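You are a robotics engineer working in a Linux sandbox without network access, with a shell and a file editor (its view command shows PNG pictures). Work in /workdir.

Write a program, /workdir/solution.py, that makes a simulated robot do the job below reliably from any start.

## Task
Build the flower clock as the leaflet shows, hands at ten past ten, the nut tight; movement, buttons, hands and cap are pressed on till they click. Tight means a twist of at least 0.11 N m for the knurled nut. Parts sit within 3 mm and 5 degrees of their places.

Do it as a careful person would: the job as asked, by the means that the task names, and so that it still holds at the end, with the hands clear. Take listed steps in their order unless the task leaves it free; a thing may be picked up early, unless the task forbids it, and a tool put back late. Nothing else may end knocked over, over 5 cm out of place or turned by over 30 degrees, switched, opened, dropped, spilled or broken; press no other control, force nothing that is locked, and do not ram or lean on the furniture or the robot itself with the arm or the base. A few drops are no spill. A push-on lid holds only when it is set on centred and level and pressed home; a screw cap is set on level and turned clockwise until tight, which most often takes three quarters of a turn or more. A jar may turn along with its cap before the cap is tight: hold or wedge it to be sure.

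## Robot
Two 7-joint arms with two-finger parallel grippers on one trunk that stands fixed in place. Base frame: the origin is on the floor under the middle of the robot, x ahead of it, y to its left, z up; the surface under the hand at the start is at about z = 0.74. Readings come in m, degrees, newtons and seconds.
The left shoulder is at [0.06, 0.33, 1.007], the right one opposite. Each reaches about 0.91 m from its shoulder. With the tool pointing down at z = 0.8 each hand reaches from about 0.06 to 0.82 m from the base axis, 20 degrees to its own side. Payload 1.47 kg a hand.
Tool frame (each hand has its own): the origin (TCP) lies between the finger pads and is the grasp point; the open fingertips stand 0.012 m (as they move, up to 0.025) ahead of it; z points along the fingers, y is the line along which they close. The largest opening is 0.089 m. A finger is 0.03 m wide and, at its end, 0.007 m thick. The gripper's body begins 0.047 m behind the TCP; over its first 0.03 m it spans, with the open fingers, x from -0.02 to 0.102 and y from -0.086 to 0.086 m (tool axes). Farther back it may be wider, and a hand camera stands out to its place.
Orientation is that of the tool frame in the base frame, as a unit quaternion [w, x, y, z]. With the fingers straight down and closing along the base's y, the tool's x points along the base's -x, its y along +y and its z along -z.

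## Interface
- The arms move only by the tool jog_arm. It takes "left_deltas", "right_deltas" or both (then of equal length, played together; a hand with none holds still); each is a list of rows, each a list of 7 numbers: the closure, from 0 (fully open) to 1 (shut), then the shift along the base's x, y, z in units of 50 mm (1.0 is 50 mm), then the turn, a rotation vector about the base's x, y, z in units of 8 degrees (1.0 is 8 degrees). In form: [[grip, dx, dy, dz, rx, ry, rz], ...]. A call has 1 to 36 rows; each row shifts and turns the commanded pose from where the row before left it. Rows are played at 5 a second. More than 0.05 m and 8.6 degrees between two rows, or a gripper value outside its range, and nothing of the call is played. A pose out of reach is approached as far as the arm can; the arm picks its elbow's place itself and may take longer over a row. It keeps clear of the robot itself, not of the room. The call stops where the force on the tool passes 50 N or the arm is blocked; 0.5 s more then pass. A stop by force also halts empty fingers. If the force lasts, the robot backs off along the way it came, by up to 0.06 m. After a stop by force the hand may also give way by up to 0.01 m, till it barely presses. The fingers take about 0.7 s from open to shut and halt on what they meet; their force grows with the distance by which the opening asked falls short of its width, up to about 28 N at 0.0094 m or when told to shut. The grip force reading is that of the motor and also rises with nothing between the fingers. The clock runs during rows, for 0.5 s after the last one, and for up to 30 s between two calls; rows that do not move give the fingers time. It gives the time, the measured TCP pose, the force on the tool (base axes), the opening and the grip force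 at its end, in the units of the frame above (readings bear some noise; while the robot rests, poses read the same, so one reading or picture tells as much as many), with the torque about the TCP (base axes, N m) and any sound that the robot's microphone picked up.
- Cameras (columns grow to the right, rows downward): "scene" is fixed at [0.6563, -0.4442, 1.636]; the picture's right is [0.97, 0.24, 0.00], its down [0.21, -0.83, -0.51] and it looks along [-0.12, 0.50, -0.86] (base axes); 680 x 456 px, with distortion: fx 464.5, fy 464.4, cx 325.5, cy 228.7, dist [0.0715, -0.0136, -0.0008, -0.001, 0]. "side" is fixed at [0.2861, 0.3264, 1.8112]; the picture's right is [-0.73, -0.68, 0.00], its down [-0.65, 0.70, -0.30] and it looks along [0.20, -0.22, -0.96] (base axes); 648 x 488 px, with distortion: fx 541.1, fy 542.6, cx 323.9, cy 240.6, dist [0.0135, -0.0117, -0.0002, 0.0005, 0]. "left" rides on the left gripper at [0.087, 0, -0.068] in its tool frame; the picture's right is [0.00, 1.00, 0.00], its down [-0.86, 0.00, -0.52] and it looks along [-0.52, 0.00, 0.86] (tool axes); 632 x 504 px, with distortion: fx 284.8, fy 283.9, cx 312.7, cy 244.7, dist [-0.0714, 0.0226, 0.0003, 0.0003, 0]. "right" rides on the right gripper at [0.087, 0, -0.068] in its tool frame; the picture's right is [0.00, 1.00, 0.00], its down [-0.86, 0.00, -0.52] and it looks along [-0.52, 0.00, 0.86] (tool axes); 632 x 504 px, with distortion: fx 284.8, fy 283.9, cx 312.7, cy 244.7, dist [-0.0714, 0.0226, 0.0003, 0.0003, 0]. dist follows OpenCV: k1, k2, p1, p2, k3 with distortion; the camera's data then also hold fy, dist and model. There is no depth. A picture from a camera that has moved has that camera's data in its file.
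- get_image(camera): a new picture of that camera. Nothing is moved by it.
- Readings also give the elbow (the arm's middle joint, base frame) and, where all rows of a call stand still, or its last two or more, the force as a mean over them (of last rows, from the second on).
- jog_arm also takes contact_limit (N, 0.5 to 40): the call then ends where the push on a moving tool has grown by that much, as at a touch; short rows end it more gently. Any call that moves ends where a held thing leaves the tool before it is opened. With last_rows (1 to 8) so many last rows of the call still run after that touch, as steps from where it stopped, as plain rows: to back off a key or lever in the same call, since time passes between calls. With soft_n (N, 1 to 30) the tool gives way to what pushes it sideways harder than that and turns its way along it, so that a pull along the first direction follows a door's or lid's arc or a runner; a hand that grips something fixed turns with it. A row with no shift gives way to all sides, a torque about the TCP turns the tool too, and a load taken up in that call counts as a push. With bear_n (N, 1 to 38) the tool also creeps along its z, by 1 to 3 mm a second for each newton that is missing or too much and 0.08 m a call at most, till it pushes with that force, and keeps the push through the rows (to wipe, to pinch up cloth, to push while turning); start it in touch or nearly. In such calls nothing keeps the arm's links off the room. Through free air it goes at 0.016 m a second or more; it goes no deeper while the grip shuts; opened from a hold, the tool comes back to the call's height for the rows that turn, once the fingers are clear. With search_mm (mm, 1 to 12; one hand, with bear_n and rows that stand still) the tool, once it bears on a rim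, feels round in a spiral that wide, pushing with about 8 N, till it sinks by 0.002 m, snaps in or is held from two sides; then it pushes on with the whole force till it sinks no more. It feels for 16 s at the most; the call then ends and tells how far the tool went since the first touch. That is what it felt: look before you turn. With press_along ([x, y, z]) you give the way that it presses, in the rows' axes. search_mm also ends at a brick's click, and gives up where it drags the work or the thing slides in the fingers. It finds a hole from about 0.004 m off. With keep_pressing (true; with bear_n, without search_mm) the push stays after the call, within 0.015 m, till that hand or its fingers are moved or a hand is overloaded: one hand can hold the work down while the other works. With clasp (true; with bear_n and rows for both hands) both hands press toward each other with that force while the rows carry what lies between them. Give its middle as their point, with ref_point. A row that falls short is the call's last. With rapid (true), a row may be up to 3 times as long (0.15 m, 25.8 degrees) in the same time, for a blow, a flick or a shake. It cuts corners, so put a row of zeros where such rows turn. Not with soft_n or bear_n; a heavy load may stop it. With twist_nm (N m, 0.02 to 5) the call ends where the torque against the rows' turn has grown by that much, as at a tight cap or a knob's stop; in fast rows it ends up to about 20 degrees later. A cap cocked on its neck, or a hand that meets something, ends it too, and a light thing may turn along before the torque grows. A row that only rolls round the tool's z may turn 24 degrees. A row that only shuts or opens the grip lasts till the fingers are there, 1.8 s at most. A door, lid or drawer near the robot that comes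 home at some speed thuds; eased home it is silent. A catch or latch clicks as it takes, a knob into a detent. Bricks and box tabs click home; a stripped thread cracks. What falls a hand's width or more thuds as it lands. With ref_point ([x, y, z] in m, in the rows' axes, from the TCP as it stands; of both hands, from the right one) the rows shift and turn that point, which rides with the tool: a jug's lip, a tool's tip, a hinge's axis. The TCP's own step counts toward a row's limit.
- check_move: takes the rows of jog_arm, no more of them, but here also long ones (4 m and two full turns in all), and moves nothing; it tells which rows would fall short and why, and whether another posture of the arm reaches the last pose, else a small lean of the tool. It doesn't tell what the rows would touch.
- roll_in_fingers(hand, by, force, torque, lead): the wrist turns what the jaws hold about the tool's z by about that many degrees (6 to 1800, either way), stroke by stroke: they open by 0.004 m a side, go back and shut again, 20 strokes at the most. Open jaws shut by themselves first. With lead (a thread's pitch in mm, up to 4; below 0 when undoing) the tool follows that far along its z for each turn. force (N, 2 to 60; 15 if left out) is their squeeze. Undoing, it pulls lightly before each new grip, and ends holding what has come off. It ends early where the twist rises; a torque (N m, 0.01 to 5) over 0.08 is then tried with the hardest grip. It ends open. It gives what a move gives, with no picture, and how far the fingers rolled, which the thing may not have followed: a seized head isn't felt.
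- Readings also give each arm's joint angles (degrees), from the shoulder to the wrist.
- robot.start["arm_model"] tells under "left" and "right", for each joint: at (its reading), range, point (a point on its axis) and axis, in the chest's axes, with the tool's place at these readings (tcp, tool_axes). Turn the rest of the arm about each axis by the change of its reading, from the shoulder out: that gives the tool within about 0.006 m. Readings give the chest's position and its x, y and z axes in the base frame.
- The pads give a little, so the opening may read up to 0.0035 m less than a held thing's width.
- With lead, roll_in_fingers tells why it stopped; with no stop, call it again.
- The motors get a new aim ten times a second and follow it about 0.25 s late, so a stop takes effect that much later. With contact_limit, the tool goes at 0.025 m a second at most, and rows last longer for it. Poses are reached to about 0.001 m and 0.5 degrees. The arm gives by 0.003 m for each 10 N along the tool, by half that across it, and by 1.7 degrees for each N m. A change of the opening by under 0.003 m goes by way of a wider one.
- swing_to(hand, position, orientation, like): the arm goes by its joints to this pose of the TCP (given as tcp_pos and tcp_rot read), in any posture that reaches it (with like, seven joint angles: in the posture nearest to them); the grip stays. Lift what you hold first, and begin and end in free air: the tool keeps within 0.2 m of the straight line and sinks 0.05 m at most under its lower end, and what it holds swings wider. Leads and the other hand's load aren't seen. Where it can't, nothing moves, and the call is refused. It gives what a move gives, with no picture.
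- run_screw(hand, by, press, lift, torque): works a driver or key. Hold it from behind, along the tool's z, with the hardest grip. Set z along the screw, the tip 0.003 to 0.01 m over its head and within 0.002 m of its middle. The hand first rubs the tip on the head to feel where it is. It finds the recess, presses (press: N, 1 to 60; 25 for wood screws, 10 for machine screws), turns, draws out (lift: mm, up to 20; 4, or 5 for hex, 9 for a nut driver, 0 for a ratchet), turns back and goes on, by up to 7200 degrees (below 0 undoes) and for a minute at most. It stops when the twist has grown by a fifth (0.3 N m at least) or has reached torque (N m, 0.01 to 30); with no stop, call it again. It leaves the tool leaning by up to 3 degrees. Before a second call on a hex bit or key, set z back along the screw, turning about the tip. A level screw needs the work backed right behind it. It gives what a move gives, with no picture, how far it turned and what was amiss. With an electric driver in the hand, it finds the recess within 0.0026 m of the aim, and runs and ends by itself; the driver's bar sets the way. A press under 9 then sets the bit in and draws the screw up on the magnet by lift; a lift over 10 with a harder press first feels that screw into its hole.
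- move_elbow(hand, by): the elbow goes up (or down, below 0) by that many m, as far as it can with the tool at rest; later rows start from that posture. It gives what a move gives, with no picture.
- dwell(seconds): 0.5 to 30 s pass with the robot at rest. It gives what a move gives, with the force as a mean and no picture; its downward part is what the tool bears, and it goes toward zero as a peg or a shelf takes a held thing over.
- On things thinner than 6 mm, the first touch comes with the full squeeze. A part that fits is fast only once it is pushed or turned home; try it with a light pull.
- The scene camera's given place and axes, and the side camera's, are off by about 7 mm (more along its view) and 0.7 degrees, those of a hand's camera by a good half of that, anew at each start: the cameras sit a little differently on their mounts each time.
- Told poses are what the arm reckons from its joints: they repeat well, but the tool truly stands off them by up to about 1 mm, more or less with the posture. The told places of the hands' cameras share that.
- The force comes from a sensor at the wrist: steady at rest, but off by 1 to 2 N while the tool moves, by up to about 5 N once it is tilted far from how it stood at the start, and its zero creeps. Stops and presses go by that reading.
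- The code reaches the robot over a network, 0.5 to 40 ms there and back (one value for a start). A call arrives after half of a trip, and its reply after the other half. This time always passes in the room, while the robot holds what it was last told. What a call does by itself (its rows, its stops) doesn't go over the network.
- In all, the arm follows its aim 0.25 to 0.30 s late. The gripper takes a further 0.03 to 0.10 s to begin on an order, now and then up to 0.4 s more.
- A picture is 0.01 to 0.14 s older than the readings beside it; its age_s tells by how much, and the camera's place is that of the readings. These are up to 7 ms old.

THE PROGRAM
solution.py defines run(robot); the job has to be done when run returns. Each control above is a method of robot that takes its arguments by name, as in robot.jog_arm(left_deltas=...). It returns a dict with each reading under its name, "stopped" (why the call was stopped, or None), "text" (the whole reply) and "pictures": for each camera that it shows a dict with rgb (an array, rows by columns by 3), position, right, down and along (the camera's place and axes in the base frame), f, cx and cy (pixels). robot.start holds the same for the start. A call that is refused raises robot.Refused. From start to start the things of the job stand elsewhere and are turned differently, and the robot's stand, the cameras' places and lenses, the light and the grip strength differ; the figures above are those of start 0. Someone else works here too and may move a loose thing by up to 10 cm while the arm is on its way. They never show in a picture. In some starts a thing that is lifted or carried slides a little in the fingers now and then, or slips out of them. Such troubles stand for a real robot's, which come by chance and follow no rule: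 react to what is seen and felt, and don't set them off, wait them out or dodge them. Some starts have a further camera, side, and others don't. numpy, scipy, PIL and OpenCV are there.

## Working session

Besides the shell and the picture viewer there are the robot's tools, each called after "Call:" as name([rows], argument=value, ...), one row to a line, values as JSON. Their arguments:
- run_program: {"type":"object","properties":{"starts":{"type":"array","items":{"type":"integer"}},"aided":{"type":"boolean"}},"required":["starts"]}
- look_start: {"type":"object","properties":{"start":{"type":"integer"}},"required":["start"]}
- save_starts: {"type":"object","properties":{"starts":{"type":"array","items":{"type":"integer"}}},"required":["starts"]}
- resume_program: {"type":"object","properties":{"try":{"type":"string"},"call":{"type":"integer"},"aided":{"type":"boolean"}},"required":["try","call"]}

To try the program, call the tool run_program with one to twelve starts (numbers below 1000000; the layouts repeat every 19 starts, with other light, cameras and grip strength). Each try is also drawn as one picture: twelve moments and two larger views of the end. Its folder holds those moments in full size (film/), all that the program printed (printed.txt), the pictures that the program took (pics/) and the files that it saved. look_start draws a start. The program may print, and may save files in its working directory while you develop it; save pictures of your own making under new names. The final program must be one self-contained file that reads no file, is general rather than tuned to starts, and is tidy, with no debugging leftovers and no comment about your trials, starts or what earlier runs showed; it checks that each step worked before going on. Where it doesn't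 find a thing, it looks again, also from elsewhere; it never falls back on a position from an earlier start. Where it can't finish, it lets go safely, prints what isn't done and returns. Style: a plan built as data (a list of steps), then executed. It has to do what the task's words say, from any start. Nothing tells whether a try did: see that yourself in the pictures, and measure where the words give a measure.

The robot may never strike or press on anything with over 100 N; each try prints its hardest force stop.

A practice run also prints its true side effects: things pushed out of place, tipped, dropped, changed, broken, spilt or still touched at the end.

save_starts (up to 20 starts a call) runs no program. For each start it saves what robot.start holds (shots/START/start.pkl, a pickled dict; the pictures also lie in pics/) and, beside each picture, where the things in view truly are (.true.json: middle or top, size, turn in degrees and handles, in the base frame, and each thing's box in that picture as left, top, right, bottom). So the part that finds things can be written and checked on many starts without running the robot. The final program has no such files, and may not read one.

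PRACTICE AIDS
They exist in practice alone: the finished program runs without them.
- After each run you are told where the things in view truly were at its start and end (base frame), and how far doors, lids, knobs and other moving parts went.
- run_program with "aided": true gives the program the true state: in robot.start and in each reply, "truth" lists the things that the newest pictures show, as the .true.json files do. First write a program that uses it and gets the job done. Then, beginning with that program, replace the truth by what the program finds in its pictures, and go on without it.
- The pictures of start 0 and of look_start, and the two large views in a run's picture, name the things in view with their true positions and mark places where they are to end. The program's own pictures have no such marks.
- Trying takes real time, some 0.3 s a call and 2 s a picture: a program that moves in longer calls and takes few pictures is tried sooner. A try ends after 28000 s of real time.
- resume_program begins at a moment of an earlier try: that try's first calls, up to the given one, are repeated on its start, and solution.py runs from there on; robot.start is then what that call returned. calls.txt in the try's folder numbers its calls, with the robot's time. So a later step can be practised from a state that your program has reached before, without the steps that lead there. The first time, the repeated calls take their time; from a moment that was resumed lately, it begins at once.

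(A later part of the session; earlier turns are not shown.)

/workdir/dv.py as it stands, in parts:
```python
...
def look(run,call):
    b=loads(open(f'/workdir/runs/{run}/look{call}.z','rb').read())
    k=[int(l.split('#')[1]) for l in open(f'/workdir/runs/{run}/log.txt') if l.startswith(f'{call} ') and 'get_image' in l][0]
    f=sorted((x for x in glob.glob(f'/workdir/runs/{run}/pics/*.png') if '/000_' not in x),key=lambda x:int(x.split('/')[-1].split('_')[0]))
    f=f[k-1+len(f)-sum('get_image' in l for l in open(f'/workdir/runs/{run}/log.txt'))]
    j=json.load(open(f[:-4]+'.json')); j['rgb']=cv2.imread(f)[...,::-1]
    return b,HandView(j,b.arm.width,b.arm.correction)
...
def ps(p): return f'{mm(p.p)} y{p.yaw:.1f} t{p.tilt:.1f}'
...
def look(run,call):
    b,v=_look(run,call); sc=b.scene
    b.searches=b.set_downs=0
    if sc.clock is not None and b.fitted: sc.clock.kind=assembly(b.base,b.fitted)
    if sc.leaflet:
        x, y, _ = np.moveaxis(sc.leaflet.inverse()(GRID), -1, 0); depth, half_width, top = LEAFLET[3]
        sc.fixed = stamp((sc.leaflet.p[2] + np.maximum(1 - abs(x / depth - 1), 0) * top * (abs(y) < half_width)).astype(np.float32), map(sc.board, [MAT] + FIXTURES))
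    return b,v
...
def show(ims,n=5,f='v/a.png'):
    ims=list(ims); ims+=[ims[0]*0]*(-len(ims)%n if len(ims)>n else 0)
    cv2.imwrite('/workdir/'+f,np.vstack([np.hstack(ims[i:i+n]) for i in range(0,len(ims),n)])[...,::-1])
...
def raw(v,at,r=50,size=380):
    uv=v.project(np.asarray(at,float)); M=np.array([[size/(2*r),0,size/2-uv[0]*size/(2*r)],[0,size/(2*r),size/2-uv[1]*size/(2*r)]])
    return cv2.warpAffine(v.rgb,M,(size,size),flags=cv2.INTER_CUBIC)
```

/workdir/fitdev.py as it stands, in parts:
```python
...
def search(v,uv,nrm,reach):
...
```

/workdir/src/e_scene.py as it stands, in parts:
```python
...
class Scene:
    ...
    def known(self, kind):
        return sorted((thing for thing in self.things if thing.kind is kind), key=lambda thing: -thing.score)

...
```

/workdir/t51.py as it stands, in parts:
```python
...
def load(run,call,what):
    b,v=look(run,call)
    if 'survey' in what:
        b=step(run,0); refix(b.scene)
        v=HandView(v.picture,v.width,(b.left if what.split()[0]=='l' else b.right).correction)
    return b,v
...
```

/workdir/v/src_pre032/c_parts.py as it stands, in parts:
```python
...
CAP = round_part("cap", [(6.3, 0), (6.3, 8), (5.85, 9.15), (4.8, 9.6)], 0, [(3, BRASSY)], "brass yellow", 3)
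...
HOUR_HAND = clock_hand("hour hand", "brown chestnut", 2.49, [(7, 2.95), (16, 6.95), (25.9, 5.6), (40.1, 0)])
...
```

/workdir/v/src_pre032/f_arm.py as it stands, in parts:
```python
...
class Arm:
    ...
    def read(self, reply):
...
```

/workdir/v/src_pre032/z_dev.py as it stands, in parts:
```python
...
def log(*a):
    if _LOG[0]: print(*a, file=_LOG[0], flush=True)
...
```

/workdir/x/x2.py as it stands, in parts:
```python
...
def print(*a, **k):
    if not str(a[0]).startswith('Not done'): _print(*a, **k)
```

View /workdir/v/a.png

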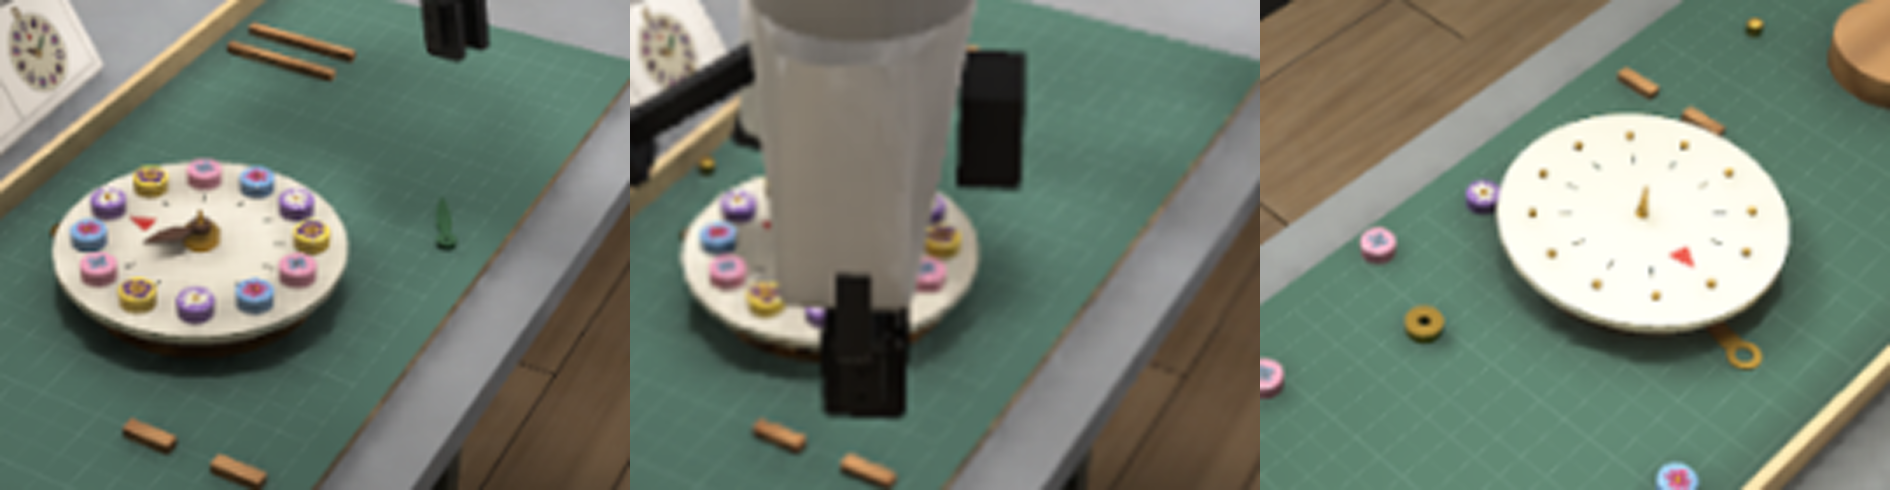

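```bash
cd /workdir; X='seen_at|see_clock' W=200 ./L 032_start9 "^642 " 0 6; grep -n "pop" runs/032_start*/log.txt | cut -c1-260; echo; X='see_clock|seen_at' W=170 ./L 032_start32 "=== step 4" 0 100
```

```text
642 1084s l grasp.close_on 1r d(0.0 0.0 0.0) -> (580.6 119.8 819.9) F[0.9,-1.3,-0.3] w13.2 g28.0 q-4,0 
643 1087s l set_down.travel 9r d(-123.8 -118.7 30.0) a15 -> (455.5 2.1 850.0) F[0.0,0.1,-0.4] Tz0.02 w12.9 g28.3 q-0,27 pop
645 1088s l set_down.move 4r d(1.4 -1.1 -48.1) -> (457.3 0.4 801.5) F[-0.2,-0.4,-0.2] Tz0.03 w12.9 g28.0 q-1,30 
646 1091s l set_down.feel 10r d(0.0 0.0 -26.0) cl2.0 -> (457.2 0.3 778.2) F[-0.2,0.0,-0.2] Tz0.02 w12.9 g27.8 q-2,31 STOP10 
647 1092s l set_down.release.open_to 1r d(0.0 0.0 0.0) -> (457.1 0.3 778.1) F[-0.3,-0.1,-0.1] Tz0.03 w19.2 g0.1 q-2,31 
 plan_grasp: cap (461.2 -2.4 751.6) y-149.7 t87.8 s2.00: left CARRY (455.5 -0.3 777.4) yaw 160 lean 24 in(-5.1 0.0 26.0) ground True play 0.006
648 1094s l inspect.look_from.travel 8r d(-1.6 0.7 66.1) a11 -> (455.2 0.9 844.6) F[0.3,-0.4,0.1] Tz0.03 w88.8 g0.0 q-7,46 
runs/032_start9/log.txt:1020:643 1087s l take.set_down.go.travel 9r d(-123.8 -118.7 30.0) a15  -> (455.5 2.1 850.0) F[0.0, 0.1, -0.4] Tz0.02 w12.9 g28.3 q-0,27  pop

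=== step 4 nut after call 100
 plan_grasp: nut (603.2 163.1 749.5) y0.0 t0.0 s0.87: left grip (603.2 163.1 776.8) yaw -180 lean 0 in(0.0 0.0 27.4) ground True play 0.006
101 196s l inspect.look_from.travel 5r d(9.7 144.8 0.6) a1 -> (602.2 164.1 842.5) F[0.3,0.3,-0.4] w88.8 g0.0 q21,25 
 inspect: nut (603.2 163.1 749.5) y0.0 t0.0 s0.87 -> nut (603.3 163.2 749.5) y-0.0 t0.0 s0.95
 plan_grasp: nut (603.3 163.2 749.5) y-0.0 t0.0 s0.95: left grip (603.3 163.2 776.8) yaw 180 lean 0 in(0.0 0.0 27.4) ground True play 0.006
103 197s l grasp.travel 2r d(0.4 0.3 -0.6) -> (602.5 164.6 842.6) F[-0.1,0.0,-0.5] w36.9 g0.0 q21,26 
104 198s l grasp.move 4r d(-0.1 -0.2 -51.8) a1 -> (602.3 163.7 790.1) F[-0.1,-0.1,-0.6] w36.9 g0.2 q19,26 
105 200s l grasp.feel 8r d(0.1 0.7 -13.3) cl2.0 -> (602.5 164.4 777.2) F[-0.4,0.3,-0.1] w36.9 g0.0 q18,27 
106 201s l grasp.close_on 1r d(0.0 0.0 0.0) -> (602.5 164.4 777.3) F[-0.3,0.3,-0.6] w24.9 g28.3 q18,27 
 INJECT drop at row 14
107 205s l _br.bring.travel 16r d(-10.3 -145.2 67.9) a75 -> (592.5 19.7 845.2) F[-0.3,0.2,-0.4] w40.8 g0.2 q10,109 
108 206s l open_to 1r d(0.0 0.0 0.0) -> (592.5 19.7 845.2) F[-0.3,0.2,-0.4] w48.9 g0.1 q10,109 
109 207s l travel 1r d(0.0 0.0 0.0) -> (592.5 19.7 845.2) F[-0.3,0.2,-0.1] w48.9 g0.0 q10,109 
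110 208s l use.park.swing.travel 3r d(0.0 0.0 64.7) -> (592.5 19.6 910.1) F[-0.1,0.1,-0.3] w48.9 g0.0 q10,108 
111 211s l use.park.swing.swing swing_to #27 -> (339.6 470.1 999.6) F[-0.2,-0.3,-0.9] w48.9 g0.0 q0,0 
112 216s r find_clock.look_from.travel 23r d(294.1 490.3 -50.8) a178 -> (634.7 20.1 949.7) F[0.1,-0.5,-0.1] w88.8 g0.0 q24,-113 
114 220s r look_from.travel 17r d(-42.9 0.0 -108.4) a118 -> (591.2 20.3 840.7) F[0.1,-0.3,0.0] w88.8 g0.1 q4,1 
116 222s r on_seat.travel 3r d(0.0 0.0 1.0) -> (591.4 20.3 841.8) F[-0.1,-0.4,-0.3] w88.8 g0.0 q4,1 
118 224s r on_seat.travel 10r d(1.3 -0.3 -0.1) a70 -> (592.1 20.9 841.6) F[0.0,-0.3,0.0] w88.8 g0.1 q17,-63 
120 227s r on_seat.travel 10r d(0.6 -1.4 -0.3) a70 -> (593.1 18.7 841.3) F[0.0,-0.4,-0.1] w88.8 g0.1 q4,2 
 plan_grasp: nut (585.0 38.5 783.2) y-0.0 t0.0 s0.89: right grip (585.0 38.5 810.6) yaw -75 lean 0 in(0.0 -0.0 27.4) ground True play 0.006
122 231s r inspect.look_from.travel 12r d(-7.3 19.8 1.5) a71 -> (586.0 38.5 842.3) F[-0.2,-0.5,0.1] w88.8 g0.0 q18,-62 
 inspect: nut (585.0 38.5 783.2) y-0.0 t0.0 s0.89 -> nut (585.4 38.6 783.3) y-0.0 t0.0 s0.87
 plan_grasp: nut (585.4 38.6 783.3) y-0.0 t0.0 s0.87: right grip (585.4 38.6 810.6) yaw -75 lean 0 in(0.0 0.0 27.4) ground True play 0.006
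124 233s r grasp.travel 2r d(0.6 -0.2 -1.0) -> (586.6 38.5 841.9) F[-0.1,-0.5,0.1] w36.9 g0.1 q18,-62 
125 234s r grasp.move 2r d(-0.2 -0.1 -17.9) -> (586.8 37.9 823.9) F[-0.2,-0.4,-0.1] w36.9 g0.0 q18,-62 
126 236s r grasp.feel 8r d(-0.4 0.5 -13.9) cl2.0 -> (586.0 38.7 809.7) F[0.0,-0.4,0.1] w36.9 g0.0 q18,-62 
127 237s r grasp.close_on 1r d(0.0 0.0 0.0) -> (586.0 38.8 809.8) F[-0.1,-0.4,-0.1] w23.1 g28.6 q18,-62 
128 240s r _br.bring.travel 10r d(6.2 -18.6 34.1) a45 -> (591.8 20.2 843.3) F[0.1,-0.2,-0.4] w23.1 g28.5 q26,-105 
 see_load: True d(-0.8 -0.0 0.1) t0.1 y0.0 world (592.0 19.8 816.9) y44.9 t0.9
 gap: 32.7 off (0.8 -0.5 32.7)
130 242s r _br.bring.feel 8r d(-0.8 0.5 -25.7) cl2.0 -> (591.0 20.4 818.5) F[0.0,-0.1,-0.3] w23.1 g28.3 q26,-104 
 see_load: True d(0.1 -0.0 -0.6) t0.3 y0.0 world (590.4 20.5 792.3) y44.9 t1.1
 gap: 8.1 off (-0.9 0.3 8.1)
132 244s r settles.feel 7r d(0.9 -0.3 -8.6) cl2.0 -> (592.2 20.8 815.5) F[-0.6,-0.2,0.1] w23.1 g28.0 q26,-104 STOP5 
 gap: 5.3 off (0.3 0.6 5.3)
133 245s r screw.shift 2r d(-0.8 -0.5 -4.4) -> (591.7 20.1 811.2) F[0.2,-0.3,-0.2] w23.1 g27.4 q25,-104 
134 248s r screw 13r d(0.0 0.0 0.0) a254 {'twist_nm': 0.06} -> (590.8 20.4 811.4) F[-1.7,-0.4,0.1] w23.1 g27.6 q-21,128 
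135 249s r screw.regrip.open_to 1r d(0.0 0.0 0.0) -> (591.0 20.4 811.4) F[0.0,-0.2,-0.1] w34.5 g0.0 q-21,128 
136 252s r screw.regrip 15r d(0.0 0.0 0.0) a278 -> (591.1 19.7 811.6) F[0.1,-0.2,0.1] w34.5 g0.0 q30,-126 
138 254s r screw.regrip.move 2r d(-0.9 1.9 -0.5) a1 -> (590.2 21.7 810.5) F[0.1,-0.2,0.1] w34.5 g0.0 q30,-126 
139 254s r screw.regrip.close_on 1r d(0.0 0.0 0.0) -> (590.2 21.7 810.6) F[-0.1,-0.3,0.1] w24.3 g27.8 q30,-126 
140 255s r screw.shift 2r d(-0.8 -0.5 -4.4) -> (590.3 21.7 810.4) F[-1.5,-1.2,5.2] w24.3 g28.3 q30,-126 
141 261s r screw 14r d(0.0 0.0 0.0) a276 {'twist_nm': 0.06} -> (590.3 21.9 809.7) F[-0.3,-0.1,3.6] Tz0.02 w23.1 g28.0 q-21,126 
142 262s r screw.ease.shift 2r d(0.4 0.2 2.0) -> (590.3 21.9 809.8) F[0.6,0.4,2.4] w23.1 g27.4 q-21,126 
143 263s r screw.ease.shift 2r d(0.3 0.2 1.4) -> (590.1 21.6 809.8) F[-0.4,-0.5,0.7] w23.1 g28.0 q-21,126 
144 264s r screw.regrip.open_to 1r d(0.0 0.0 0.0) -> (590.1 21.6 809.7) F[-0.2,-0.3,-0.1] w34.5 g0.1 q-21,126 
145 268s r screw.regrip 15r d(0.0 0.0 0.0) a276 -> (590.3 21.4 809.3) F[0.2,-0.1,0.0] w34.5 g0.1 q30,-126 
147 269s r screw.regrip.move 2r d(-0.3 0.4 1.5) -> (589.4 22.1 812.0) F[-0.1,-0.2,0.0] w34.5 g0.2 q30,-126 
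148 270s r screw.regrip.close_on 1r d(0.0 0.0 0.0) -> (589.5 22.2 811.1) F[0.1,-0.3,-0.1] w23.1 g27.4 q30,-126 
149 271s r screw.shift 2r d(-0.8 -0.5 -4.4) -> (589.6 22.3 811.0) F[-1.1,-1.3,5.1] w23.1 g28.3 q30,-126 
150 276s r screw 14r d(0.0 0.0 0.0) a276 {'twist_nm': 0.06} -> (590.5 22.0 811.1) F[0.7,-1.0,4.1] Tz0.02 w23.1 g28.0 q-21,126 
151 276s r screw.ease.shift 2r d(0.4 0.3 2.2) -> (590.3 22.1 811.1) F[1.4,-0.5,2.4] w23.1 g27.3 q-21,126 
152 277s r screw.ease.shift 2r d(0.3 0.2 1.4) -> (590.2 22.2 811.1) F[1.5,-1.9,2.3] w23.1 g28.8 q-21,126 
153 279s r screw.ease.shift 2r d(0.2 0.2 1.3) -> (590.3 22.1 812.0) F[0.2,-0.8,-0.3] w23.1 g28.1 q-21,126 
154 281s r screw.regrip.open_to 1r d(0.0 0.0 0.0) -> (590.3 22.6 811.5) F[0.1,-0.2,-0.3] w34.5 g0.1 q-21,127 
155 284s r screw.regrip 15r d(0.0 0.0 0.0) a277 -> (589.7 21.9 812.3) F[-0.1,-0.2,-0.2] w34.5 g0.1 q31,-127 
157 285s r screw.regrip.move 2r d(0.3 0.3 -1.3) -> (590.2 22.7 810.2) F[0.0,-0.5,-0.2] w34.5 g0.1 q31,-127 
158 286s r screw.regrip.close_on 1r d(0.0 0.0 0.0) -> (590.2 22.6 810.2) F[0.1,-0.3,-0.2] w24.0 g28.1 q31,-127 
159 287s r screw.shift 2r d(-0.8 -0.5 -4.4) -> (590.2 22.6 810.1) F[-0.5,-0.9,4.8] w24.0 g27.7 q31,-127 
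160 293s r screw 14r d(0.0 0.0 0.0) a277 {'twist_nm': 0.06} -> (590.5 22.5 810.0) F[0.7,0.0,4.2] Tz0.02 w23.1 g27.5 q-22,126 
161 294s r screw.ease.shift 2r d(0.4 0.3 2.3) -> (590.6 22.5 810.0) F[-0.1,0.3,2.7] w23.1 g27.7 q-22,126 
162 295s r screw.ease.shift 2r d(0.3 0.2 1.5) -> (590.4 22.3 810.1) F[-0.6,-0.2,0.6] w23.1 g28.0 q-22,126 
163 296s r screw.regrip.open_to 1r d(0.0 0.0 0.0) -> (590.4 22.3 810.0) F[-0.2,-0.3,-0.1] w34.5 g0.0 q-22,126 
164 299s r screw.regrip 14r d(0.0 0.0 0.0) a276 -> (589.7 22.8 809.7) F[0.0,-0.2,0.0] w34.5 g0.0 q31,-126 
166 300s r screw.regrip.move 2r d(0.4 -0.2 1.4) -> (590.3 22.0 811.0) F[-0.2,-0.4,0.0] w34.5 g0.1 q31,-126 
167 301s r screw.regrip.close_on 1r d(0.0 0.0 0.0) -> (590.3 22.0 810.8) F[0.0,-0.5,0.0] Tz0.02 w23.1 g28.3 q31,-126 
168 302s r screw.shift 2r d(-0.8 -0.5 -4.4) -> (590.3 22.0 810.6) F[0.2,-1.3,4.8] Tz0.02 w23.1 g27.6 q31,-126 
169 306s r screw 14r d(0.0 0.0 0.0) a276 {'twist_nm': 0.06} -> (590.7 22.4 810.6) F[-1.5,-1.2,5.3] Tz0.04 w23.1 g27.8 q-22,126 
170 307s r screw.ease.shift 2r d(0.5 0.3 2.8) -> (590.2 22.1 810.6) F[0.4,0.4,1.8] w23.1 g27.8 q-22,126 
171 308s r screw.ease.shift 2r d(0.2 0.1 1.1) -> (590.0 22.0 810.6) F[-0.3,0.0,0.6] w23.1 g27.9 q-22,126 
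172 309s r screw.regrip.open_to 1r d(0.0 0.0 0.0) -> (590.0 21.9 810.5) F[-0.2,-0.3,-0.1] w34.5 g0.1 q-22,126 
173 312s r screw.regrip 14r d(0.0 0.0 0.0) a276 -> (590.6 22.6 810.7) F[-0.1,-0.3,0.1] w34.5 g0.0 q29,-126 
175 314s r screw.regrip.move 2r d(-0.6 0.1 0.1) -> (589.1 22.4 811.0) F[-0.1,-0.1,0.0] w34.5 g0.1 q30,-126 
176 314s r screw.regrip.close_on 1r d(0.0 0.0 0.0) -> (589.1 22.4 810.8) F[-0.3,-0.4,-0.2] w23.1 g27.9 q30,-126 
177 315s r screw.shift 2r d(-0.8 -0.5 -4.4) -> (589.5 22.7 810.6) F[-1.0,-0.6,4.8] w23.1 g28.0 q29,-126 
178 321s r screw 14r d(0.0 0.0 0.0) a276 {'twist_nm': 0.06} -> (590.4 22.3 810.6) F[-0.6,-1.1,5.5] Tz0.03 w23.1 g28.5 q-23,125 
179 322s r screw.ease.shift 2r d(0.5 0.4 2.9) -> (590.1 22.5 810.6) F[0.9,-0.8,2.5] w23.1 g27.7 q-23,125 
180 323s r screw.ease.shift 2r d(0.3 0.2 1.4) -> (590.2 22.5 810.6) F[0.5,-0.4,0.6] w23.1 g27.7 q-23,125 
181 324s r screw.regrip.open_to 1r d(0.0 0.0 0.0) -> (590.2 22.5 810.6) F[-0.1,-0.4,0.0] w34.5 g0.1 q-23,125 
182 328s r screw.regrip 14r d(0.0 0.0 0.0) a275 -> (589.6 22.2 810.6) F[0.0,-0.1,0.1] w34.5 g0.1 q30,-126 
184 328s r screw.regrip.move 2r d(0.3 0.6 0.4) -> (590.5 23.0 810.5) F[-0.1,-0.4,0.0] w34.5 g0.0 q30,-125 
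185 330s r screw.regrip.close_on 1r d(0.0 0.0 0.0) -> (590.3 23.0 811.3) F[0.1,-0.3,-0.1] w23.1 g27.5 q30,-125 
186 330s r screw.shift 2r d(-0.8 -0.5 -4.4) -> (590.3 23.1 811.2) F[0.2,-1.2,4.7] w23.1 g27.9 q30,-125 
187 337s r screw 14r d(0.0 0.0 0.0) a275 {'twist_nm': 0.06} -> (590.7 23.3 811.3) F[-0.4,-1.4,5.1] w23.1 g27.8 q-23,126 
188 338s r screw.ease.shift 2r d(0.5 0.3 2.7) -> (590.5 23.3 811.3) F[1.0,-0.5,2.5] w23.1 g28.1 q-23,126 
189 339s r screw.ease.shift 2r d(0.3 0.2 1.4) -> (590.5 23.4 811.4) F[0.2,-0.3,0.5] w23.1 g28.5 q-23,126 
190 340s r screw.regrip.open_to 1r d(0.0 0.0 0.0) -> (590.2 23.3 811.0) F[-0.1,-0.3,-0.3] w34.5 g0.2 q-23,126 
191 343s r screw.regrip 14r d(0.0 0.0 0.0) a276 -> (590.6 23.2 810.8) F[0.1,-0.3,-0.1] w34.5 g0.1 q29,-126 
193 344s r screw.regrip.move 2r d(-0.6 -0.0 0.2) -> (589.1 22.9 810.8) F[-0.1,-0.3,0.0] w34.5 g0.0 q29,-126 
194 345s r screw.regrip.close_on 1r d(0.0 0.0 0.0) -> (589.1 23.0 810.6) F[0.0,-0.2,0.0] w23.1 g28.1 q29,-126 
195 346s r screw.shift 2r d(-0.8 -0.5 -4.4) -> (589.3 23.1 810.5) F[-1.0,-0.8,5.0] w23.1 g27.8 q29,-126 
196 351s r screw 14r d(0.0 0.0 0.0) a276 {'twist_nm': 0.06} -> (590.4 22.0 810.5) F[-0.2,-2.5,5.4] Tz0.03 w23.1 g28.1 q-24,125 
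197 352s r screw.ease.shift 2r d(0.5 0.3 2.9) -> (590.3 22.2 810.5) F[0.7,-2.1,2.2] w23.1 g27.5 q-24,126 
198 353s r screw.ease.shift 2r d(0.2 0.2 1.3) -> (589.6 22.3 810.6) F[1.1,-1.7,0.6] w23.1 g27.7 q-24,126 
199 354s r screw.regrip.open_to 1r d(0.0 0.0 0.0) -> (588.9 23.5 810.8) F[-0.2,-0.1,0.0] w34.5 g0.0 q-24,126 
200 357s r screw.regrip 14r d(0.0 0.0 0.0) a276 -> (588.9 23.2 810.5) F[-0.1,-0.3,-0.1] w34.5 g0.1 q28,-126 
202 358s r screw.regrip.move 2r d(0.6 0.5 0.3) -> (590.3 23.4 811.1) F[-0.3,-0.3,-0.1] w34.5 g0.1 q28,-126 
203 359s r screw.regrip.close_on 1r d(0.0 0.0 0.0) -> (590.3 23.4 810.9) F[-0.2,-0.4,0.0] w23.1 g27.7 q28,-126 
204 360s r screw.shift 2r d(-0.8 -0.5 -4.4) -> (590.2 23.3 810.7) F[-0.9,-0.7,4.9] w23.1 g28.0 q28,-126 
205 366s r screw 14r d(0.0 0.0 0.0) a276 {'twist_nm': 0.06} -> (590.5 23.5 810.8) F[-0.7,-0.9,5.4] w23.1 g28.4 q-24,126 
```

```bash
cd /workdir; python - <<'E'
import pickle,glob
for run,name,calls in (('032_start32','nut',(102,113,123,137,146,201)),('032_start15','cap',None),('032_start33','hour',None),('032_start12','hour',None)):
    fs=sorted(glob.glob(f'runs/{run}/truth*.pk'),key=lambda f:int(f.split('truth')[1][:-3]))
    last=None
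    for f in fs:
        c=int(f.split('truth')[1][:-3])
        t=pickle.load(open(f,'rb'))
        for x in t:
            if name in x['name']:
                d={k:v for k,v in x.items() if k not in('name','box','boxes','in_picture')}
                key=str([round(a,2) for a in x.get('middle',x.get('top'))])+str(x.get('size'))
                if key!=last and (calls is None or c<210): print(run,c,str(d)[:250])
                last=key
E
```

```text
Traceback (most recent call last):
  File "<stdin>", line 11, in <module>
TypeError: 'NoneType' object is not iterable
```

```bash
cd /workdir; python - <<'E'
import pickle,glob
t=pickle.load(open('runs/032_start32/truth102.pk','rb'))
print(type(t),len(t)); print([x for x in t if 'nut' in x['name']]); print([x['name'] for x in t])
E
```

```text
<class 'list'> 16
[{'name': 'knurled nut', 'centre': [0.602, 0.165, 0.753], 'size': [0.025, 0.025, 0.008], 'yaw': -90.0, 'tilt': 0, 'foot_top_z': [0.749, 0.757]}]
['rubber washer', 'brass washer', 'clock dial', 'clock movement', 'knurled nut', 'purple flower button', 'yellow flower button', 'pink flower button', 'blue flower button', 'purple flower button', 'yellow flower button', 'pink flower button', 'blue flower button', 'purple flower button', 'yellow flower button', 'pink flower button']
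```

```bash
cd /workdir; cat > t93.py <<'E'
import pickle,glob,sys
for run,name in [a.split(':') for a in sys.argv[1:]]:
    fs=sorted(glob.glob(f'runs/{run}/truth*.pk'),key=lambda f:int(f.split('truth')[1][:-3]))
    last=None
    for f in fs:
        c=int(f.split('truth')[1][:-3])
        for x in pickle.load(open(f,'rb')):
            if name in x['name']:
                key=str([round(a/4,3) for a in x['centre'][:2]])+str(x['centre'][2])+str(round(x['tilt']/10))
                if key!=last: print(run,c,x['centre'],'yaw',x['yaw'],'tilt',x['tilt'],x['foot_top_z'])
                last=key
E
python t93.py 032_start32:nut | head -30; python t93.py 032_start15:cap 032_start33:hour 032_start12:hour 032_start9:cap 032_start8:nut 032_start10:nut 032_start13:nut 032_start15:nut | head -70
```

```text
032_start32 4 [0.602, 0.165, 0.753] yaw -90.0 tilt 0 [0.749, 0.757]
032_start32 113 [0.586, 0.038, 0.786] yaw -9.0 tilt 176 [0.781, 0.791]
032_start32 129 [0.592, 0.02, 0.82] yaw 37.0 tilt 175 [0.814, 0.825]
032_start32 131 [0.592, 0.02, 0.795] yaw 37.0 tilt 175 [0.789, 0.8]
032_start32 137 [0.591, 0.022, 0.787] yaw 142.0 tilt 180 [0.783, 0.791]
032_start32 146 [0.59, 0.022, 0.787] yaw -123.0 tilt 180 [0.783, 0.791]
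032_start32 183 [0.59, 0.023, 0.787] yaw -125.0 tilt 180 [0.783, 0.791]
032_start32 329 [0.527, -0.129, 0.819] yaw 80.0 tilt 179 [0.815, 0.823]
032_start32 336 [0.527, -0.127, 0.755] yaw 74.0 tilt 180 [0.751, 0.759]
032_start32 344 [0.587, 0.026, 0.822] yaw 79.0 tilt 179 [0.818, 0.827]
032_start32 347 [0.587, 0.028, 0.806] yaw 79.0 tilt 179 [0.801, 0.81]
032_start32 355 [0.587, 0.027, 0.797] yaw 79.0 tilt 180 [0.793, 0.802]
032_start32 363 [0.526, -0.128, 0.821] yaw 72.0 tilt 180 [0.817, 0.825]
032_start32 370 [0.526, -0.127, 0.755] yaw 72.0 tilt 180 [0.751, 0.759]
032_start32 380 [0.585, 0.027, 0.822] yaw 77.0 tilt 179 [0.818, 0.826]
032_start32 383 [0.585, 0.028, 0.805] yaw 77.0 tilt 179 [0.801, 0.809]
032_start32 392 [0.585, 0.026, 0.787] yaw -172.0 tilt 180 [0.783, 0.791]
032_start32 460 [0.587, 0.026, 0.787] yaw 140.0 tilt 180 [0.783, 0.791]
032_start32 469 [0.586, 0.027, 0.787] yaw -146.0 tilt 180 [0.783, 0.791]
032_start32 479 [0.587, 0.028, 0.787] yaw -64.0 tilt 180 [0.783, 0.791]
032_start32 629 [0.587, 0.031, 0.787] yaw 147.0 tilt 180 [0.783, 0.791]
032_start32 760 [0.532, -0.118, 0.82] yaw -107.0 tilt 179 [0.816, 0.825]
032_start32 767 [0.533, -0.118, 0.755] yaw -107.0 tilt 180 [0.751, 0.759]
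032_start32 775 [0.588, 0.035, 0.823] yaw -110.0 tilt 180 [0.819, 0.827]
032_start32 778 [0.588, 0.035, 0.8] yaw -110.0 tilt 179 [0.796, 0.804]
032_start32 786 [0.531, -0.118, 0.822] yaw -109.0 tilt 179 [0.818, 0.826]
032_start32 793 [0.532, -0.117, 0.755] yaw -109.0 tilt 180 [0.751, 0.759]
032_start32 801 [0.587, 0.036, 0.822] yaw -92.0 tilt 180 [0.818, 0.826]
032_start32 804 [0.587, 0.036, 0.806] yaw -92.0 tilt 180 [0.802, 0.81]
032_start32 810 [0.589, 0.032, 0.787] yaw 12.0 tilt 180 [0.783, 0.791]
032_start8 4 [0.602, 0.165, 0.753] yaw -90.0 tilt 0 [0.749, 0.757]
032_start8 132 [0.592, 0.016, 0.821] yaw -66.0 tilt 1 [0.817, 0.825]
032_start8 134 [0.592, 0.019, 0.795] yaw -66.0 tilt 1 [0.79, 0.799]
032_start8 142 [0.591, 0.018, 0.791] yaw 30.0 tilt 0 [0.787, 0.795]
032_start8 170 [0.59, 0.018, 0.79] yaw 19.0 tilt 0 [0.786, 0.794]
032_start8 180 [0.59, 0.017, 0.789] yaw 107.0 tilt 0 [0.785, 0.793]
032_start8 198 [0.589, 0.016, 0.788] yaw -73.0 tilt 0 [0.784, 0.792]
032_start8 217 [0.587, 0.015, 0.787] yaw 106.0 tilt 0 [0.783, 0.791]
032_start8 243 [0.586, 0.016, 0.787] yaw -91.0 tilt 0 [0.783, 0.791]
032_start8 514 [0.587, 0.015, 0.787] yaw -90.0 tilt 0 [0.783, 0.791]
032_start10 4 [0.471, 0.339, 0.753] yaw 173.0 tilt 0 [0.749, 0.757]
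032_start10 181 [0.531, 0.156, 0.785] yaw -123.0 tilt 0 [0.781, 0.789]
032_start10 198 [0.542, 0.118, 0.82] yaw -3.0 tilt 0 [0.816, 0.824]
032_start10 200 [0.541, 0.12, 0.794] yaw -3.0 tilt 0 [0.79, 0.798]
032_start10 210 [0.541, 0.119, 0.791] yaw 94.0 tilt 0 [0.787, 0.795]
032_start10 218 [0.539, 0.119, 0.79] yaw 167.0 tilt 0 [0.786, 0.794]
032_start10 226 [0.538, 0.118, 0.79] yaw -104.0 tilt 0 [0.786, 0.794]
032_start10 235 [0.537, 0.117, 0.789] yaw -14.0 tilt 0 [0.785, 0.793]
032_start10 243 [0.536, 0.117, 0.788] yaw 76.0 tilt 0 [0.784, 0.792]
032_start10 280 [0.534, 0.116, 0.787] yaw -169.0 tilt 0 [0.783, 0.791]
032_start13 4 [0.602, 0.165, 0.753] yaw -90.0 tilt 0 [0.749, 0.757]
032_start13 135 [0.602, 0.139, 0.753] yaw -72.0 tilt 0 [0.749, 0.757]
032_start13 153 [0.593, 0.02, 0.821] yaw -69.0 tilt 1 [0.817, 0.825]
032_start13 155 [0.595, 0.02, 0.795] yaw -69.0 tilt 1 [0.791, 0.799]
032_start13 165 [0.594, 0.018, 0.791] yaw 10.0 tilt 0 [0.787, 0.795]
032_start13 174 [0.593, 0.018, 0.79] yaw 101.0 tilt 0 [0.786, 0.794]
032_start13 192 [0.591, 0.018, 0.789] yaw -79.0 tilt 0 [0.785, 0.793]
032_start13 202 [0.589, 0.019, 0.788] yaw 10.0 tilt 0 [0.784, 0.792]
032_start13 220 [0.587, 0.02, 0.787] yaw -171.0 tilt 0 [0.783, 0.791]
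032_start15 4 [0.502, 0.265, 0.753] yaw -90.0 tilt 0 [0.749, 0.757]
032_start15 103 [0.501, 0.251, 0.753] yaw -81.0 tilt 0 [0.749, 0.757]
032_start15 119 [0.493, 0.121, 0.821] yaw 68.0 tilt 0 [0.817, 0.825]
032_start15 121 [0.492, 0.122, 0.794] yaw 68.0 tilt 0 [0.79, 0.798]
032_start15 128 [0.492, 0.121, 0.791] yaw 170.0 tilt 0 [0.787, 0.795]
032_start15 136 [0.492, 0.121, 0.79] yaw -117.0 tilt 0 [0.786, 0.794]
032_start15 145 [0.493, 0.121, 0.789] yaw -47.0 tilt 0 [0.785, 0.793]
032_start15 162 [0.493, 0.121, 0.788] yaw 109.0 tilt 0 [0.784, 0.792]
032_start15 178 [0.494, 0.121, 0.787] yaw -103.0 tilt 0 [0.783, 0.791]
032_start15 429 [0.494, 0.123, 0.787] yaw 38.0 tilt 0 [0.783, 0.791]
032_start15 476 [0.495, 0.123, 0.787] yaw 38.0 tilt 0 [0.783, 0.791]
032_start15 601 [0.495, 0.122, 0.787] yaw 39.0 tilt 0 [0.783, 0.791]
```

```bash
cd /workdir; cat t88.py | head -30; python t88.py 2>&1 | tail -50 | cut -c1-150
```

```text
import glob,re,collections,sys
N=collections.Counter(); S=collections.defaultdict(list)
for f in sorted(glob.glob('runs/019_start*/log.txt')+glob.glob('runs/02[1278]_start*/log.txt')+glob.glob('runs/029_*/log.txt')+glob.glob('runs/0[3-9]*_start*/log.txt')):
    name=None; inj=False
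    for l in open(f):
        m=re.match(r'=== step \d+ (.*?)( at \d+)? after',l)
        if m: name=m.group(1).split()[-1] if 'washer' not in l else m.group(1)
        if 'INJECT' in l: inj=True
        if 'grasp.close_on' in l and not re.search(r' w0\.\d ',l): N[name]+=1
        if 'left the tool' in l or (inj and re.match(r'\d+ \d+s',l)):
            if not inj: S[name].append(f[5:16].replace('_start','/').strip('/')+':'+l.split()[3].split('.')[-2][:5]+'.'+l.split()[3].split('.')[-1][:4]+' '+re.search(r'row (\d+)',l).group(1)+'/'+l.split()[4])
            inj=False
        if 'see_load' in l and ': False' in l: S[name].append(f[5:16].replace('_start','/').strip('/')+':slid')
for k in N: print(k,N[k],S[k])
Traceback (most recent call last):
  File "/workdir/t88.py", line 11, in <module>
    if not inj: S[name].append(f[5:16].replace('_start','/').strip('/')+':'+l.split()[3].split('.')[-2][:5]+'.'+l.split()[3].split('.')[-1][:4]+' '+re
                                                                            ~~~~~~~~~~~~~~~~~~~~~~~^^^^
IndexError: list index out of range
```

```bash
cd /workdir; for s in 33 12 15; do echo "== $s"; grep -v "get_image\|seen_at\|see_clock" runs/032_start$s/log.txt | awk '/=== step 1[79]/{f=0} /INJECT/{f=1;buf=""} f{buf=buf"\n"$0} END{print buf}' | grep "INJECT\|plan_grasp\|inspect \|inspect:\|gap\|TROUBLE\|see_load\|close_on\|bring.go.travel" | head -22 | cut -c1-170; done
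```

```text
== 33
   INJECT drop at row 21
398 625s r _br.bring.go.travel 23r d(-71.3 271.9 58.9) a148  -> (490.0 17.2 842.0) F[-0.8, -0.1, 0.1] Tz-0.01 w30.0 g0.0 q8,-16  
   plan_grasp 0.1s: hour hand (502.6 -9.4 781.9) y26.8 t0.0 s0.91: right grip (505.6 -7.8 807.6) yaw -153 lean 0 in(-3.3 -0.0 25.7) ground True play 0.003
   inspect 0.3s: hour hand (502.6 -9.4 781.9) y26.8 t0.0 s0.91 -> hour hand (503.8 -9.3 782.0) y27.2 t0.0 s0.86
   plan_grasp 0.1s: hour hand (503.8 -9.3 782.0) y27.2 t0.0 s0.86: right grip (505.3 -8.5 807.7) yaw -153 lean 0 in(-1.7 0.0 25.7) ground True play 0.003
417 649s r take.grasp.close_on 1r d(0.0 0.0 0.0) a0  -> (506.0 -8.9 809.1) F[-0.9, 0.0, 0.1] Tz-0.01 w14.1 g27.7 q3,10  
418 651s r _br.bring.go.travel 8r d(-14.6 27.3 34.3) a30  -> (491.8 18.0 843.2) F[-0.8, 0.1, 0.0] Tz0.0 w14.1 g27.7 q10,-16  
   see_load 1.6s: True d(-1.0 -0.1 -0.1) t1.0 y-0.9 world (489.4 16.3 816.5) y56.9 t1.2
   see_load 1.6s: True d(-1.0 -0.2 -0.1) t0.9 y-1.1 world (489.0 17.7 816.4) y57.6 t0.4
   gap 0.0s: 23.8 off (-0.7 -0.0 23.8)
   see_load 1.6s: True d(-1.0 -0.1 -0.0) t1.5 y-0.7 world (490.5 17.4 800.0) y58.1 t0.4
   gap 0.0s: 7.5 off (0.5 -0.3 7.5)
   gap 0.0s: -0.7 off (0.3 -0.1 -0.7)
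435 679s r press.grip_higher.close_on 1r d(0.0 0.0 0.0) a0  -> (492.1 19.1 818.8) F[-1.1, 0.2, 0.1] Tz-0.02 w14.1 g28.3 q10,-17  
445 696s r press.grip_higher.close_on 1r d(0.0 0.0 0.0) a0  -> (491.7 19.3 818.4) F[-0.9, 0.0, 0.1] Tz-0.01 w14.1 g27.5 q10,-16  
   plan_grasp 0.0s: hour hand (403.9 -122.5 748.4) y60.1 t0.0 s0.98: right grip (403.9 -122.5 774.1) yaw -120 lean 0 in(-0.0 0.0 25.8) ground True play 0.006
   inspect 0.3s: hour hand (403.9 -122.5 748.4) y60.1 t0.0 s0.98 -> hour hand (404.4 -122.3 748.4) y59.9 t0.0 s0.93
   plan_grasp 0.0s: hour hand (404.4 -122.3 748.4) y59.9 t0.0 s0.93: right grip (404.4 -122.3 774.1) yaw -120 lean 0 in(-0.0 0.0 25.8) ground True play 0.006
471 733s r take.grasp.close_on 1r d(0.0 0.0 0.0) a0  -> (404.3 -123.1 775.1) F[-0.5, -0.1, 0.0] Tz0.0 w14.1 g28.1 q11,-27  
472 736s r _br.bring.go.travel 11r d(85.3 139.0 66.8) a2  -> (490.6 16.0 841.9) F[-0.9, -0.2, -0.2] Tz0.0 w14.1 g27.7 q14,-14  
   see_load 1.5s: True d(0.4 -0.2 -0.0) t2.1 y-2.3 world (490.2 17.1 816.3) y56.0 t1.8
   see_load 1.5s: True d(0.4 -0.1 -0.0) t2.2 y-2.1 world (489.7 17.4 816.5) y57.8 t0.2
== 12
   INJECT drop at row 19
484 806s r _br.bring.go.travel 21r d(-68.7 283.0 58.7) a133  -> (544.3 28.1 841.3) F[0.3, -0.7, -0.2] Tz0.01 w30.1 g0.1 q-7,-10  
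   plan_grasp 0.1s: hour hand (551.6 -4.3 782.0) y25.3 t0.0 s0.92: None
   plan_grasp 0.1s: hour hand (551.8 -4.3 782.0) y25.4 t0.0 s0.97: None
   plan_grasp 0.1s: hour hand (551.7 -6.0 782.0) y26.9 t0.0 s0.88: None
   plan_grasp 0.1s: hour hand (553.6 -5.3 782.5) y27.0 t9.1 s0.78: None
   plan_grasp 0.1s: hour hand (551.6 -4.7 782.0) y27.0 t0.0 s0.77: None
   plan_grasp 0.1s: hour hand (549.2 -6.2 782.0) y26.0 t0.0 s0.91: None
   plan_grasp 0.1s: hour hand (553.0 -4.9 782.0) y24.9 t0.0 s0.92: None
   plan_grasp 0.1s: hour hand (553.1 -5.1 782.0) y25.2 t0.0 s0.96: None
   plan_grasp 0.1s: hour hand (552.9 -4.9 782.0) y25.8 t0.0 s0.85: None
   plan_grasp 0.1s: hour hand (549.3 -6.0 782.0) y30.1 t0.0 s0.89: None
   plan_grasp 0.1s: hour hand (549.3 -5.3 781.9) y25.7 t0.0 s0.86: None
   plan_grasp 0.1s: hour hand (549.4 -5.9 782.0) y26.1 t0.0 s0.91: None
   plan_grasp 0.1s: hour hand (567.1 4.2 782.0) y-162.3 t0.0 s0.59: None
   plan_grasp 0.1s: hour hand (552.7 -4.5 782.0) y27.2 t0.0 s0.84: None
   plan_grasp 0.1s: hour hand (552.9 -4.2 782.0) y26.5 t0.0 s0.76: None
   plan_grasp 0.1s: hour hand (552.7 -5.2 782.0) y25.8 t0.0 s0.83: None
   plan_grasp 0.1s: hour hand (553.1 -5.6 782.1) y26.7 t8.9 s0.72: None
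   plan_grasp 0.1s: hour hand (552.8 -3.1 783.5) y54.8 t34.8 s0.74: None
   plan_grasp 0.1s: hour hand (550.1 -5.1 782.0) y26.7 t0.0 s0.99: None
   plan_grasp 0.1s: hour hand (549.7 -6.3 782.0) y31.0 t0.0 s0.83: None
== 15
   INJECT drop at row 10
438 722s l _br.bring.go.travel 12r d(174.9 -92.5 77.0) a1  -> (491.9 124.2 845.0) F[0.1, -0.1, -0.2] Tz0.0 w28.8 g0.1 q32,31  
   plan_grasp 0.2s: cap (486.2 151.1 781.4) y0.0 t0.0 s1.00: left grip (479.9 157.4 809.3) yaw 135 lean 0 in(9.0 0.0 27.9) ground False play 0.006
   inspect 0.1s: cap (486.2 151.1 781.4) y0.0 t0.0 s1.00 -> cap (485.6 151.1 781.4) y0.0 t0.0 s0.98
   plan_grasp 0.2s: cap (485.6 151.1 781.4) y0.0 t0.0 s0.98: left grip (479.2 157.5 809.3) yaw 135 lean 0 in(9.0 0.0 27.9) ground False play 0.006
456 747s l take.grasp.close_on 1r d(0.0 0.0 0.0) a0  -> (479.7 158.2 810.1) F[-0.1, -0.4, 1.2] Tz0.01 w11.5 g24.7 q33,-14  
457 749s l _br.bring.go.travel 5r d(9.2 -28.4 35.1) a1  -> (489.1 129.9 845.0) F[-0.1, -0.3, -0.1] Tz0.0 w11.5 g24.2 q35,-13  
   see_load 0.1s: True d(0.8 -0.0 -0.1) t0.0 y0.0 world (495.6 121.9 816.7) y-0.9 t0.1
   gap 0.0s: 13.5 off (1.2 -0.4 13.5)
   see_load 0.1s: True d(0.9 -0.0 -0.1) t0.0 y0.0 world (494.3 122.1 810.8) y-0.9 t0.1
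   gap 0.0s: 7.4 off (0.2 -0.1 7.4)
   gap 0.0s: 4.8 off (0.4 -0.4 4.8)
   gap 0.0s: 4.6 off (0.1 -0.1 4.6)
   gap 0.0s: 4.8 off (0.4 -0.4 4.8)
   see_load 0.1s: True d(0.9 -0.0 -0.1) t0.0 y0.0 world (494.5 121.8 808.2) y-0.9 t0.2
   gap 0.0s: 4.9 off (0.1 -0.5 4.9)
   gap 0.0s: 4.9 off (0.1 0.2 4.9)
   gap 0.0s: 4.7 off (-0.3 0.2 4.7)
   gap 0.0s: 4.9 off (0.1 -0.0 4.9)
   see_load 0.1s: True d(0.9 -0.0 -0.1) t0.0 y0.0 world (493.4 122.8 808.2) y-1.1 t0.2
   gap 0.0s: 4.9 off (-0.9 0.5 4.9)
   gap 0.0s: 4.9 off (0.5 -0.3 4.9)
```

```bash
cd /workdir; cat > t88.py <<'E'
import glob,re,collections,sys
N=collections.Counter(); S=collections.defaultdict(list); n=0
for f in sorted(glob.glob('runs/019_start*/log.txt')+glob.glob('runs/02[1278]_start*/log.txt')+glob.glob('runs/029_*/log.txt')+glob.glob('runs/0[3-9]*_start*/log.txt')):
    name=None; inj=False; n+=1
    for l in open(f):
        m=re.match(r'=== step \d+ (.*?)( at \d+)? after',l)
        if m: name=m.group(1).split()[-1] if 'washer' not in l and 'hand' not in l else m.group(1)
        if 'INJECT' in l: inj=True
        if 'grasp.close_on' in l and not re.search(r' w0\.\d ',l): N[name]+=1
        if 'left the tool' in l or (inj and re.match(r'\d+ \d+s',l)):
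            if not inj: S[name].append(f[5:17].replace('_start','/').split('/l')[0].strip('/')+':'+'.'.join(x[:5] for x in l.split()[3].split('.')[-2:])+' '+re.search(r'row (\d+)',l).group(1)+'/'+l.split()[4])
            inj=False
print(n)
for k in N: print(k,N[k],S[k])
E
python t88.py; python - <<'E'
from dv import *
import re
ims=[]
for run,pat,n in (('032_start33','inspect',-1),('032_start12','find',3),('032_start15','inspect',-1),('032_start15','inspect',-9),('032_start9','find',2)):
    L=open(f'runs/{run}/log.txt').read().split('INJECT')[-1].splitlines()
    cs=[int(l.split()[0]) for l in L if 'get_image' in l and pat in l]
    c=cs[n] if abs(n)<=len(cs) else cs[0]
    b,v=look(run,c); k=HOUR_HAND if run[-2:] in('33','12') else CAP
    t=b.scene.known(k); at=t[0].middle if t else b.scene.clock.pose.p
    ims.append(raw(v,at,r=70 if k is HOUR_HAND or run[-1]=='9' else 30)); print(run,c,t and ps(t[0].pose))
show(ims)
E
```

```text
76
movement 171 ['019/5:go.trave 7/11r', '030/49:go.trave 7/7r', '030/51:go.trave 16/20r', '032/28:go.trave 7/13r']
rubber washer 84 ['027/30:lower.weave 21/36r', '030/51:grasp.close 1/1r']
dial 102 ['019/2:go.trave 5/13r', '030/51:go.trave 13/13r', '030/51:bring.feel 6/8r', '030/51:go.trave 10/13r', '030/51:go.trave 12/16r', '030/51:go.trave 8/12r', '031/62:go.trave 8/12r']
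brass washer 83 ['019/0:settl.feel 6/9r', '019/2:go.trave 4/10r', '028/42:go.trave 2/10r', '028/45:bring.feel 9/9r', '030/47:go.trave 3/9r', '030/47:go.trave 3/9r', '030/52:go.trave 6/9r']
nut 79 ['022/21:go.trave 9/17r', '031/62:go.trave 7/17r']
button 682 ['021/6:go.trave 14/15r', '021/6:go.trave 15/16r', '022/18:go.trave 18/18r', '031/59:go.trave 10/16r', '031/62:go.trave 19/19r', '032/14:go.trave 8/12r', '032/28:go.trave 10/17r', '032/8:go.trave 17/17r']
hour hand 55 []
minute hand 54 ['022/21:go.trave 14/14r', '032/28:go.trave 14/14r']
cap 61 []
None 4 ['029/0:_exp 2/2r', '029/0:_exp.shift 3/4r', '029/0:_exp.shift 3/4r', '029/0:_exp.shift 3/4r', '029/1:_exp.shift 3/4r', '029/1:_exp.shift 4/4r', '029/1:_exp.shift 3/4r', '029/1:_exp.shift 4/4r', '029/18:_exp.shift 4/4r', '029/18:_exp.shift 3/4r', '029/28:_exp.shift 3/4r']
032_start33 742 (405.8 -120.8 748.4) y60.3 t0.0
032_start12 502 []
032_start15 762 (407.8 -15.9 750.5) y-5.0 t0.0
032_start15 452 (486.2 151.1 781.4) y0.0 t0.0
032_start9 483 (690.1 99.9 747.5) y0.6 t19.5
```

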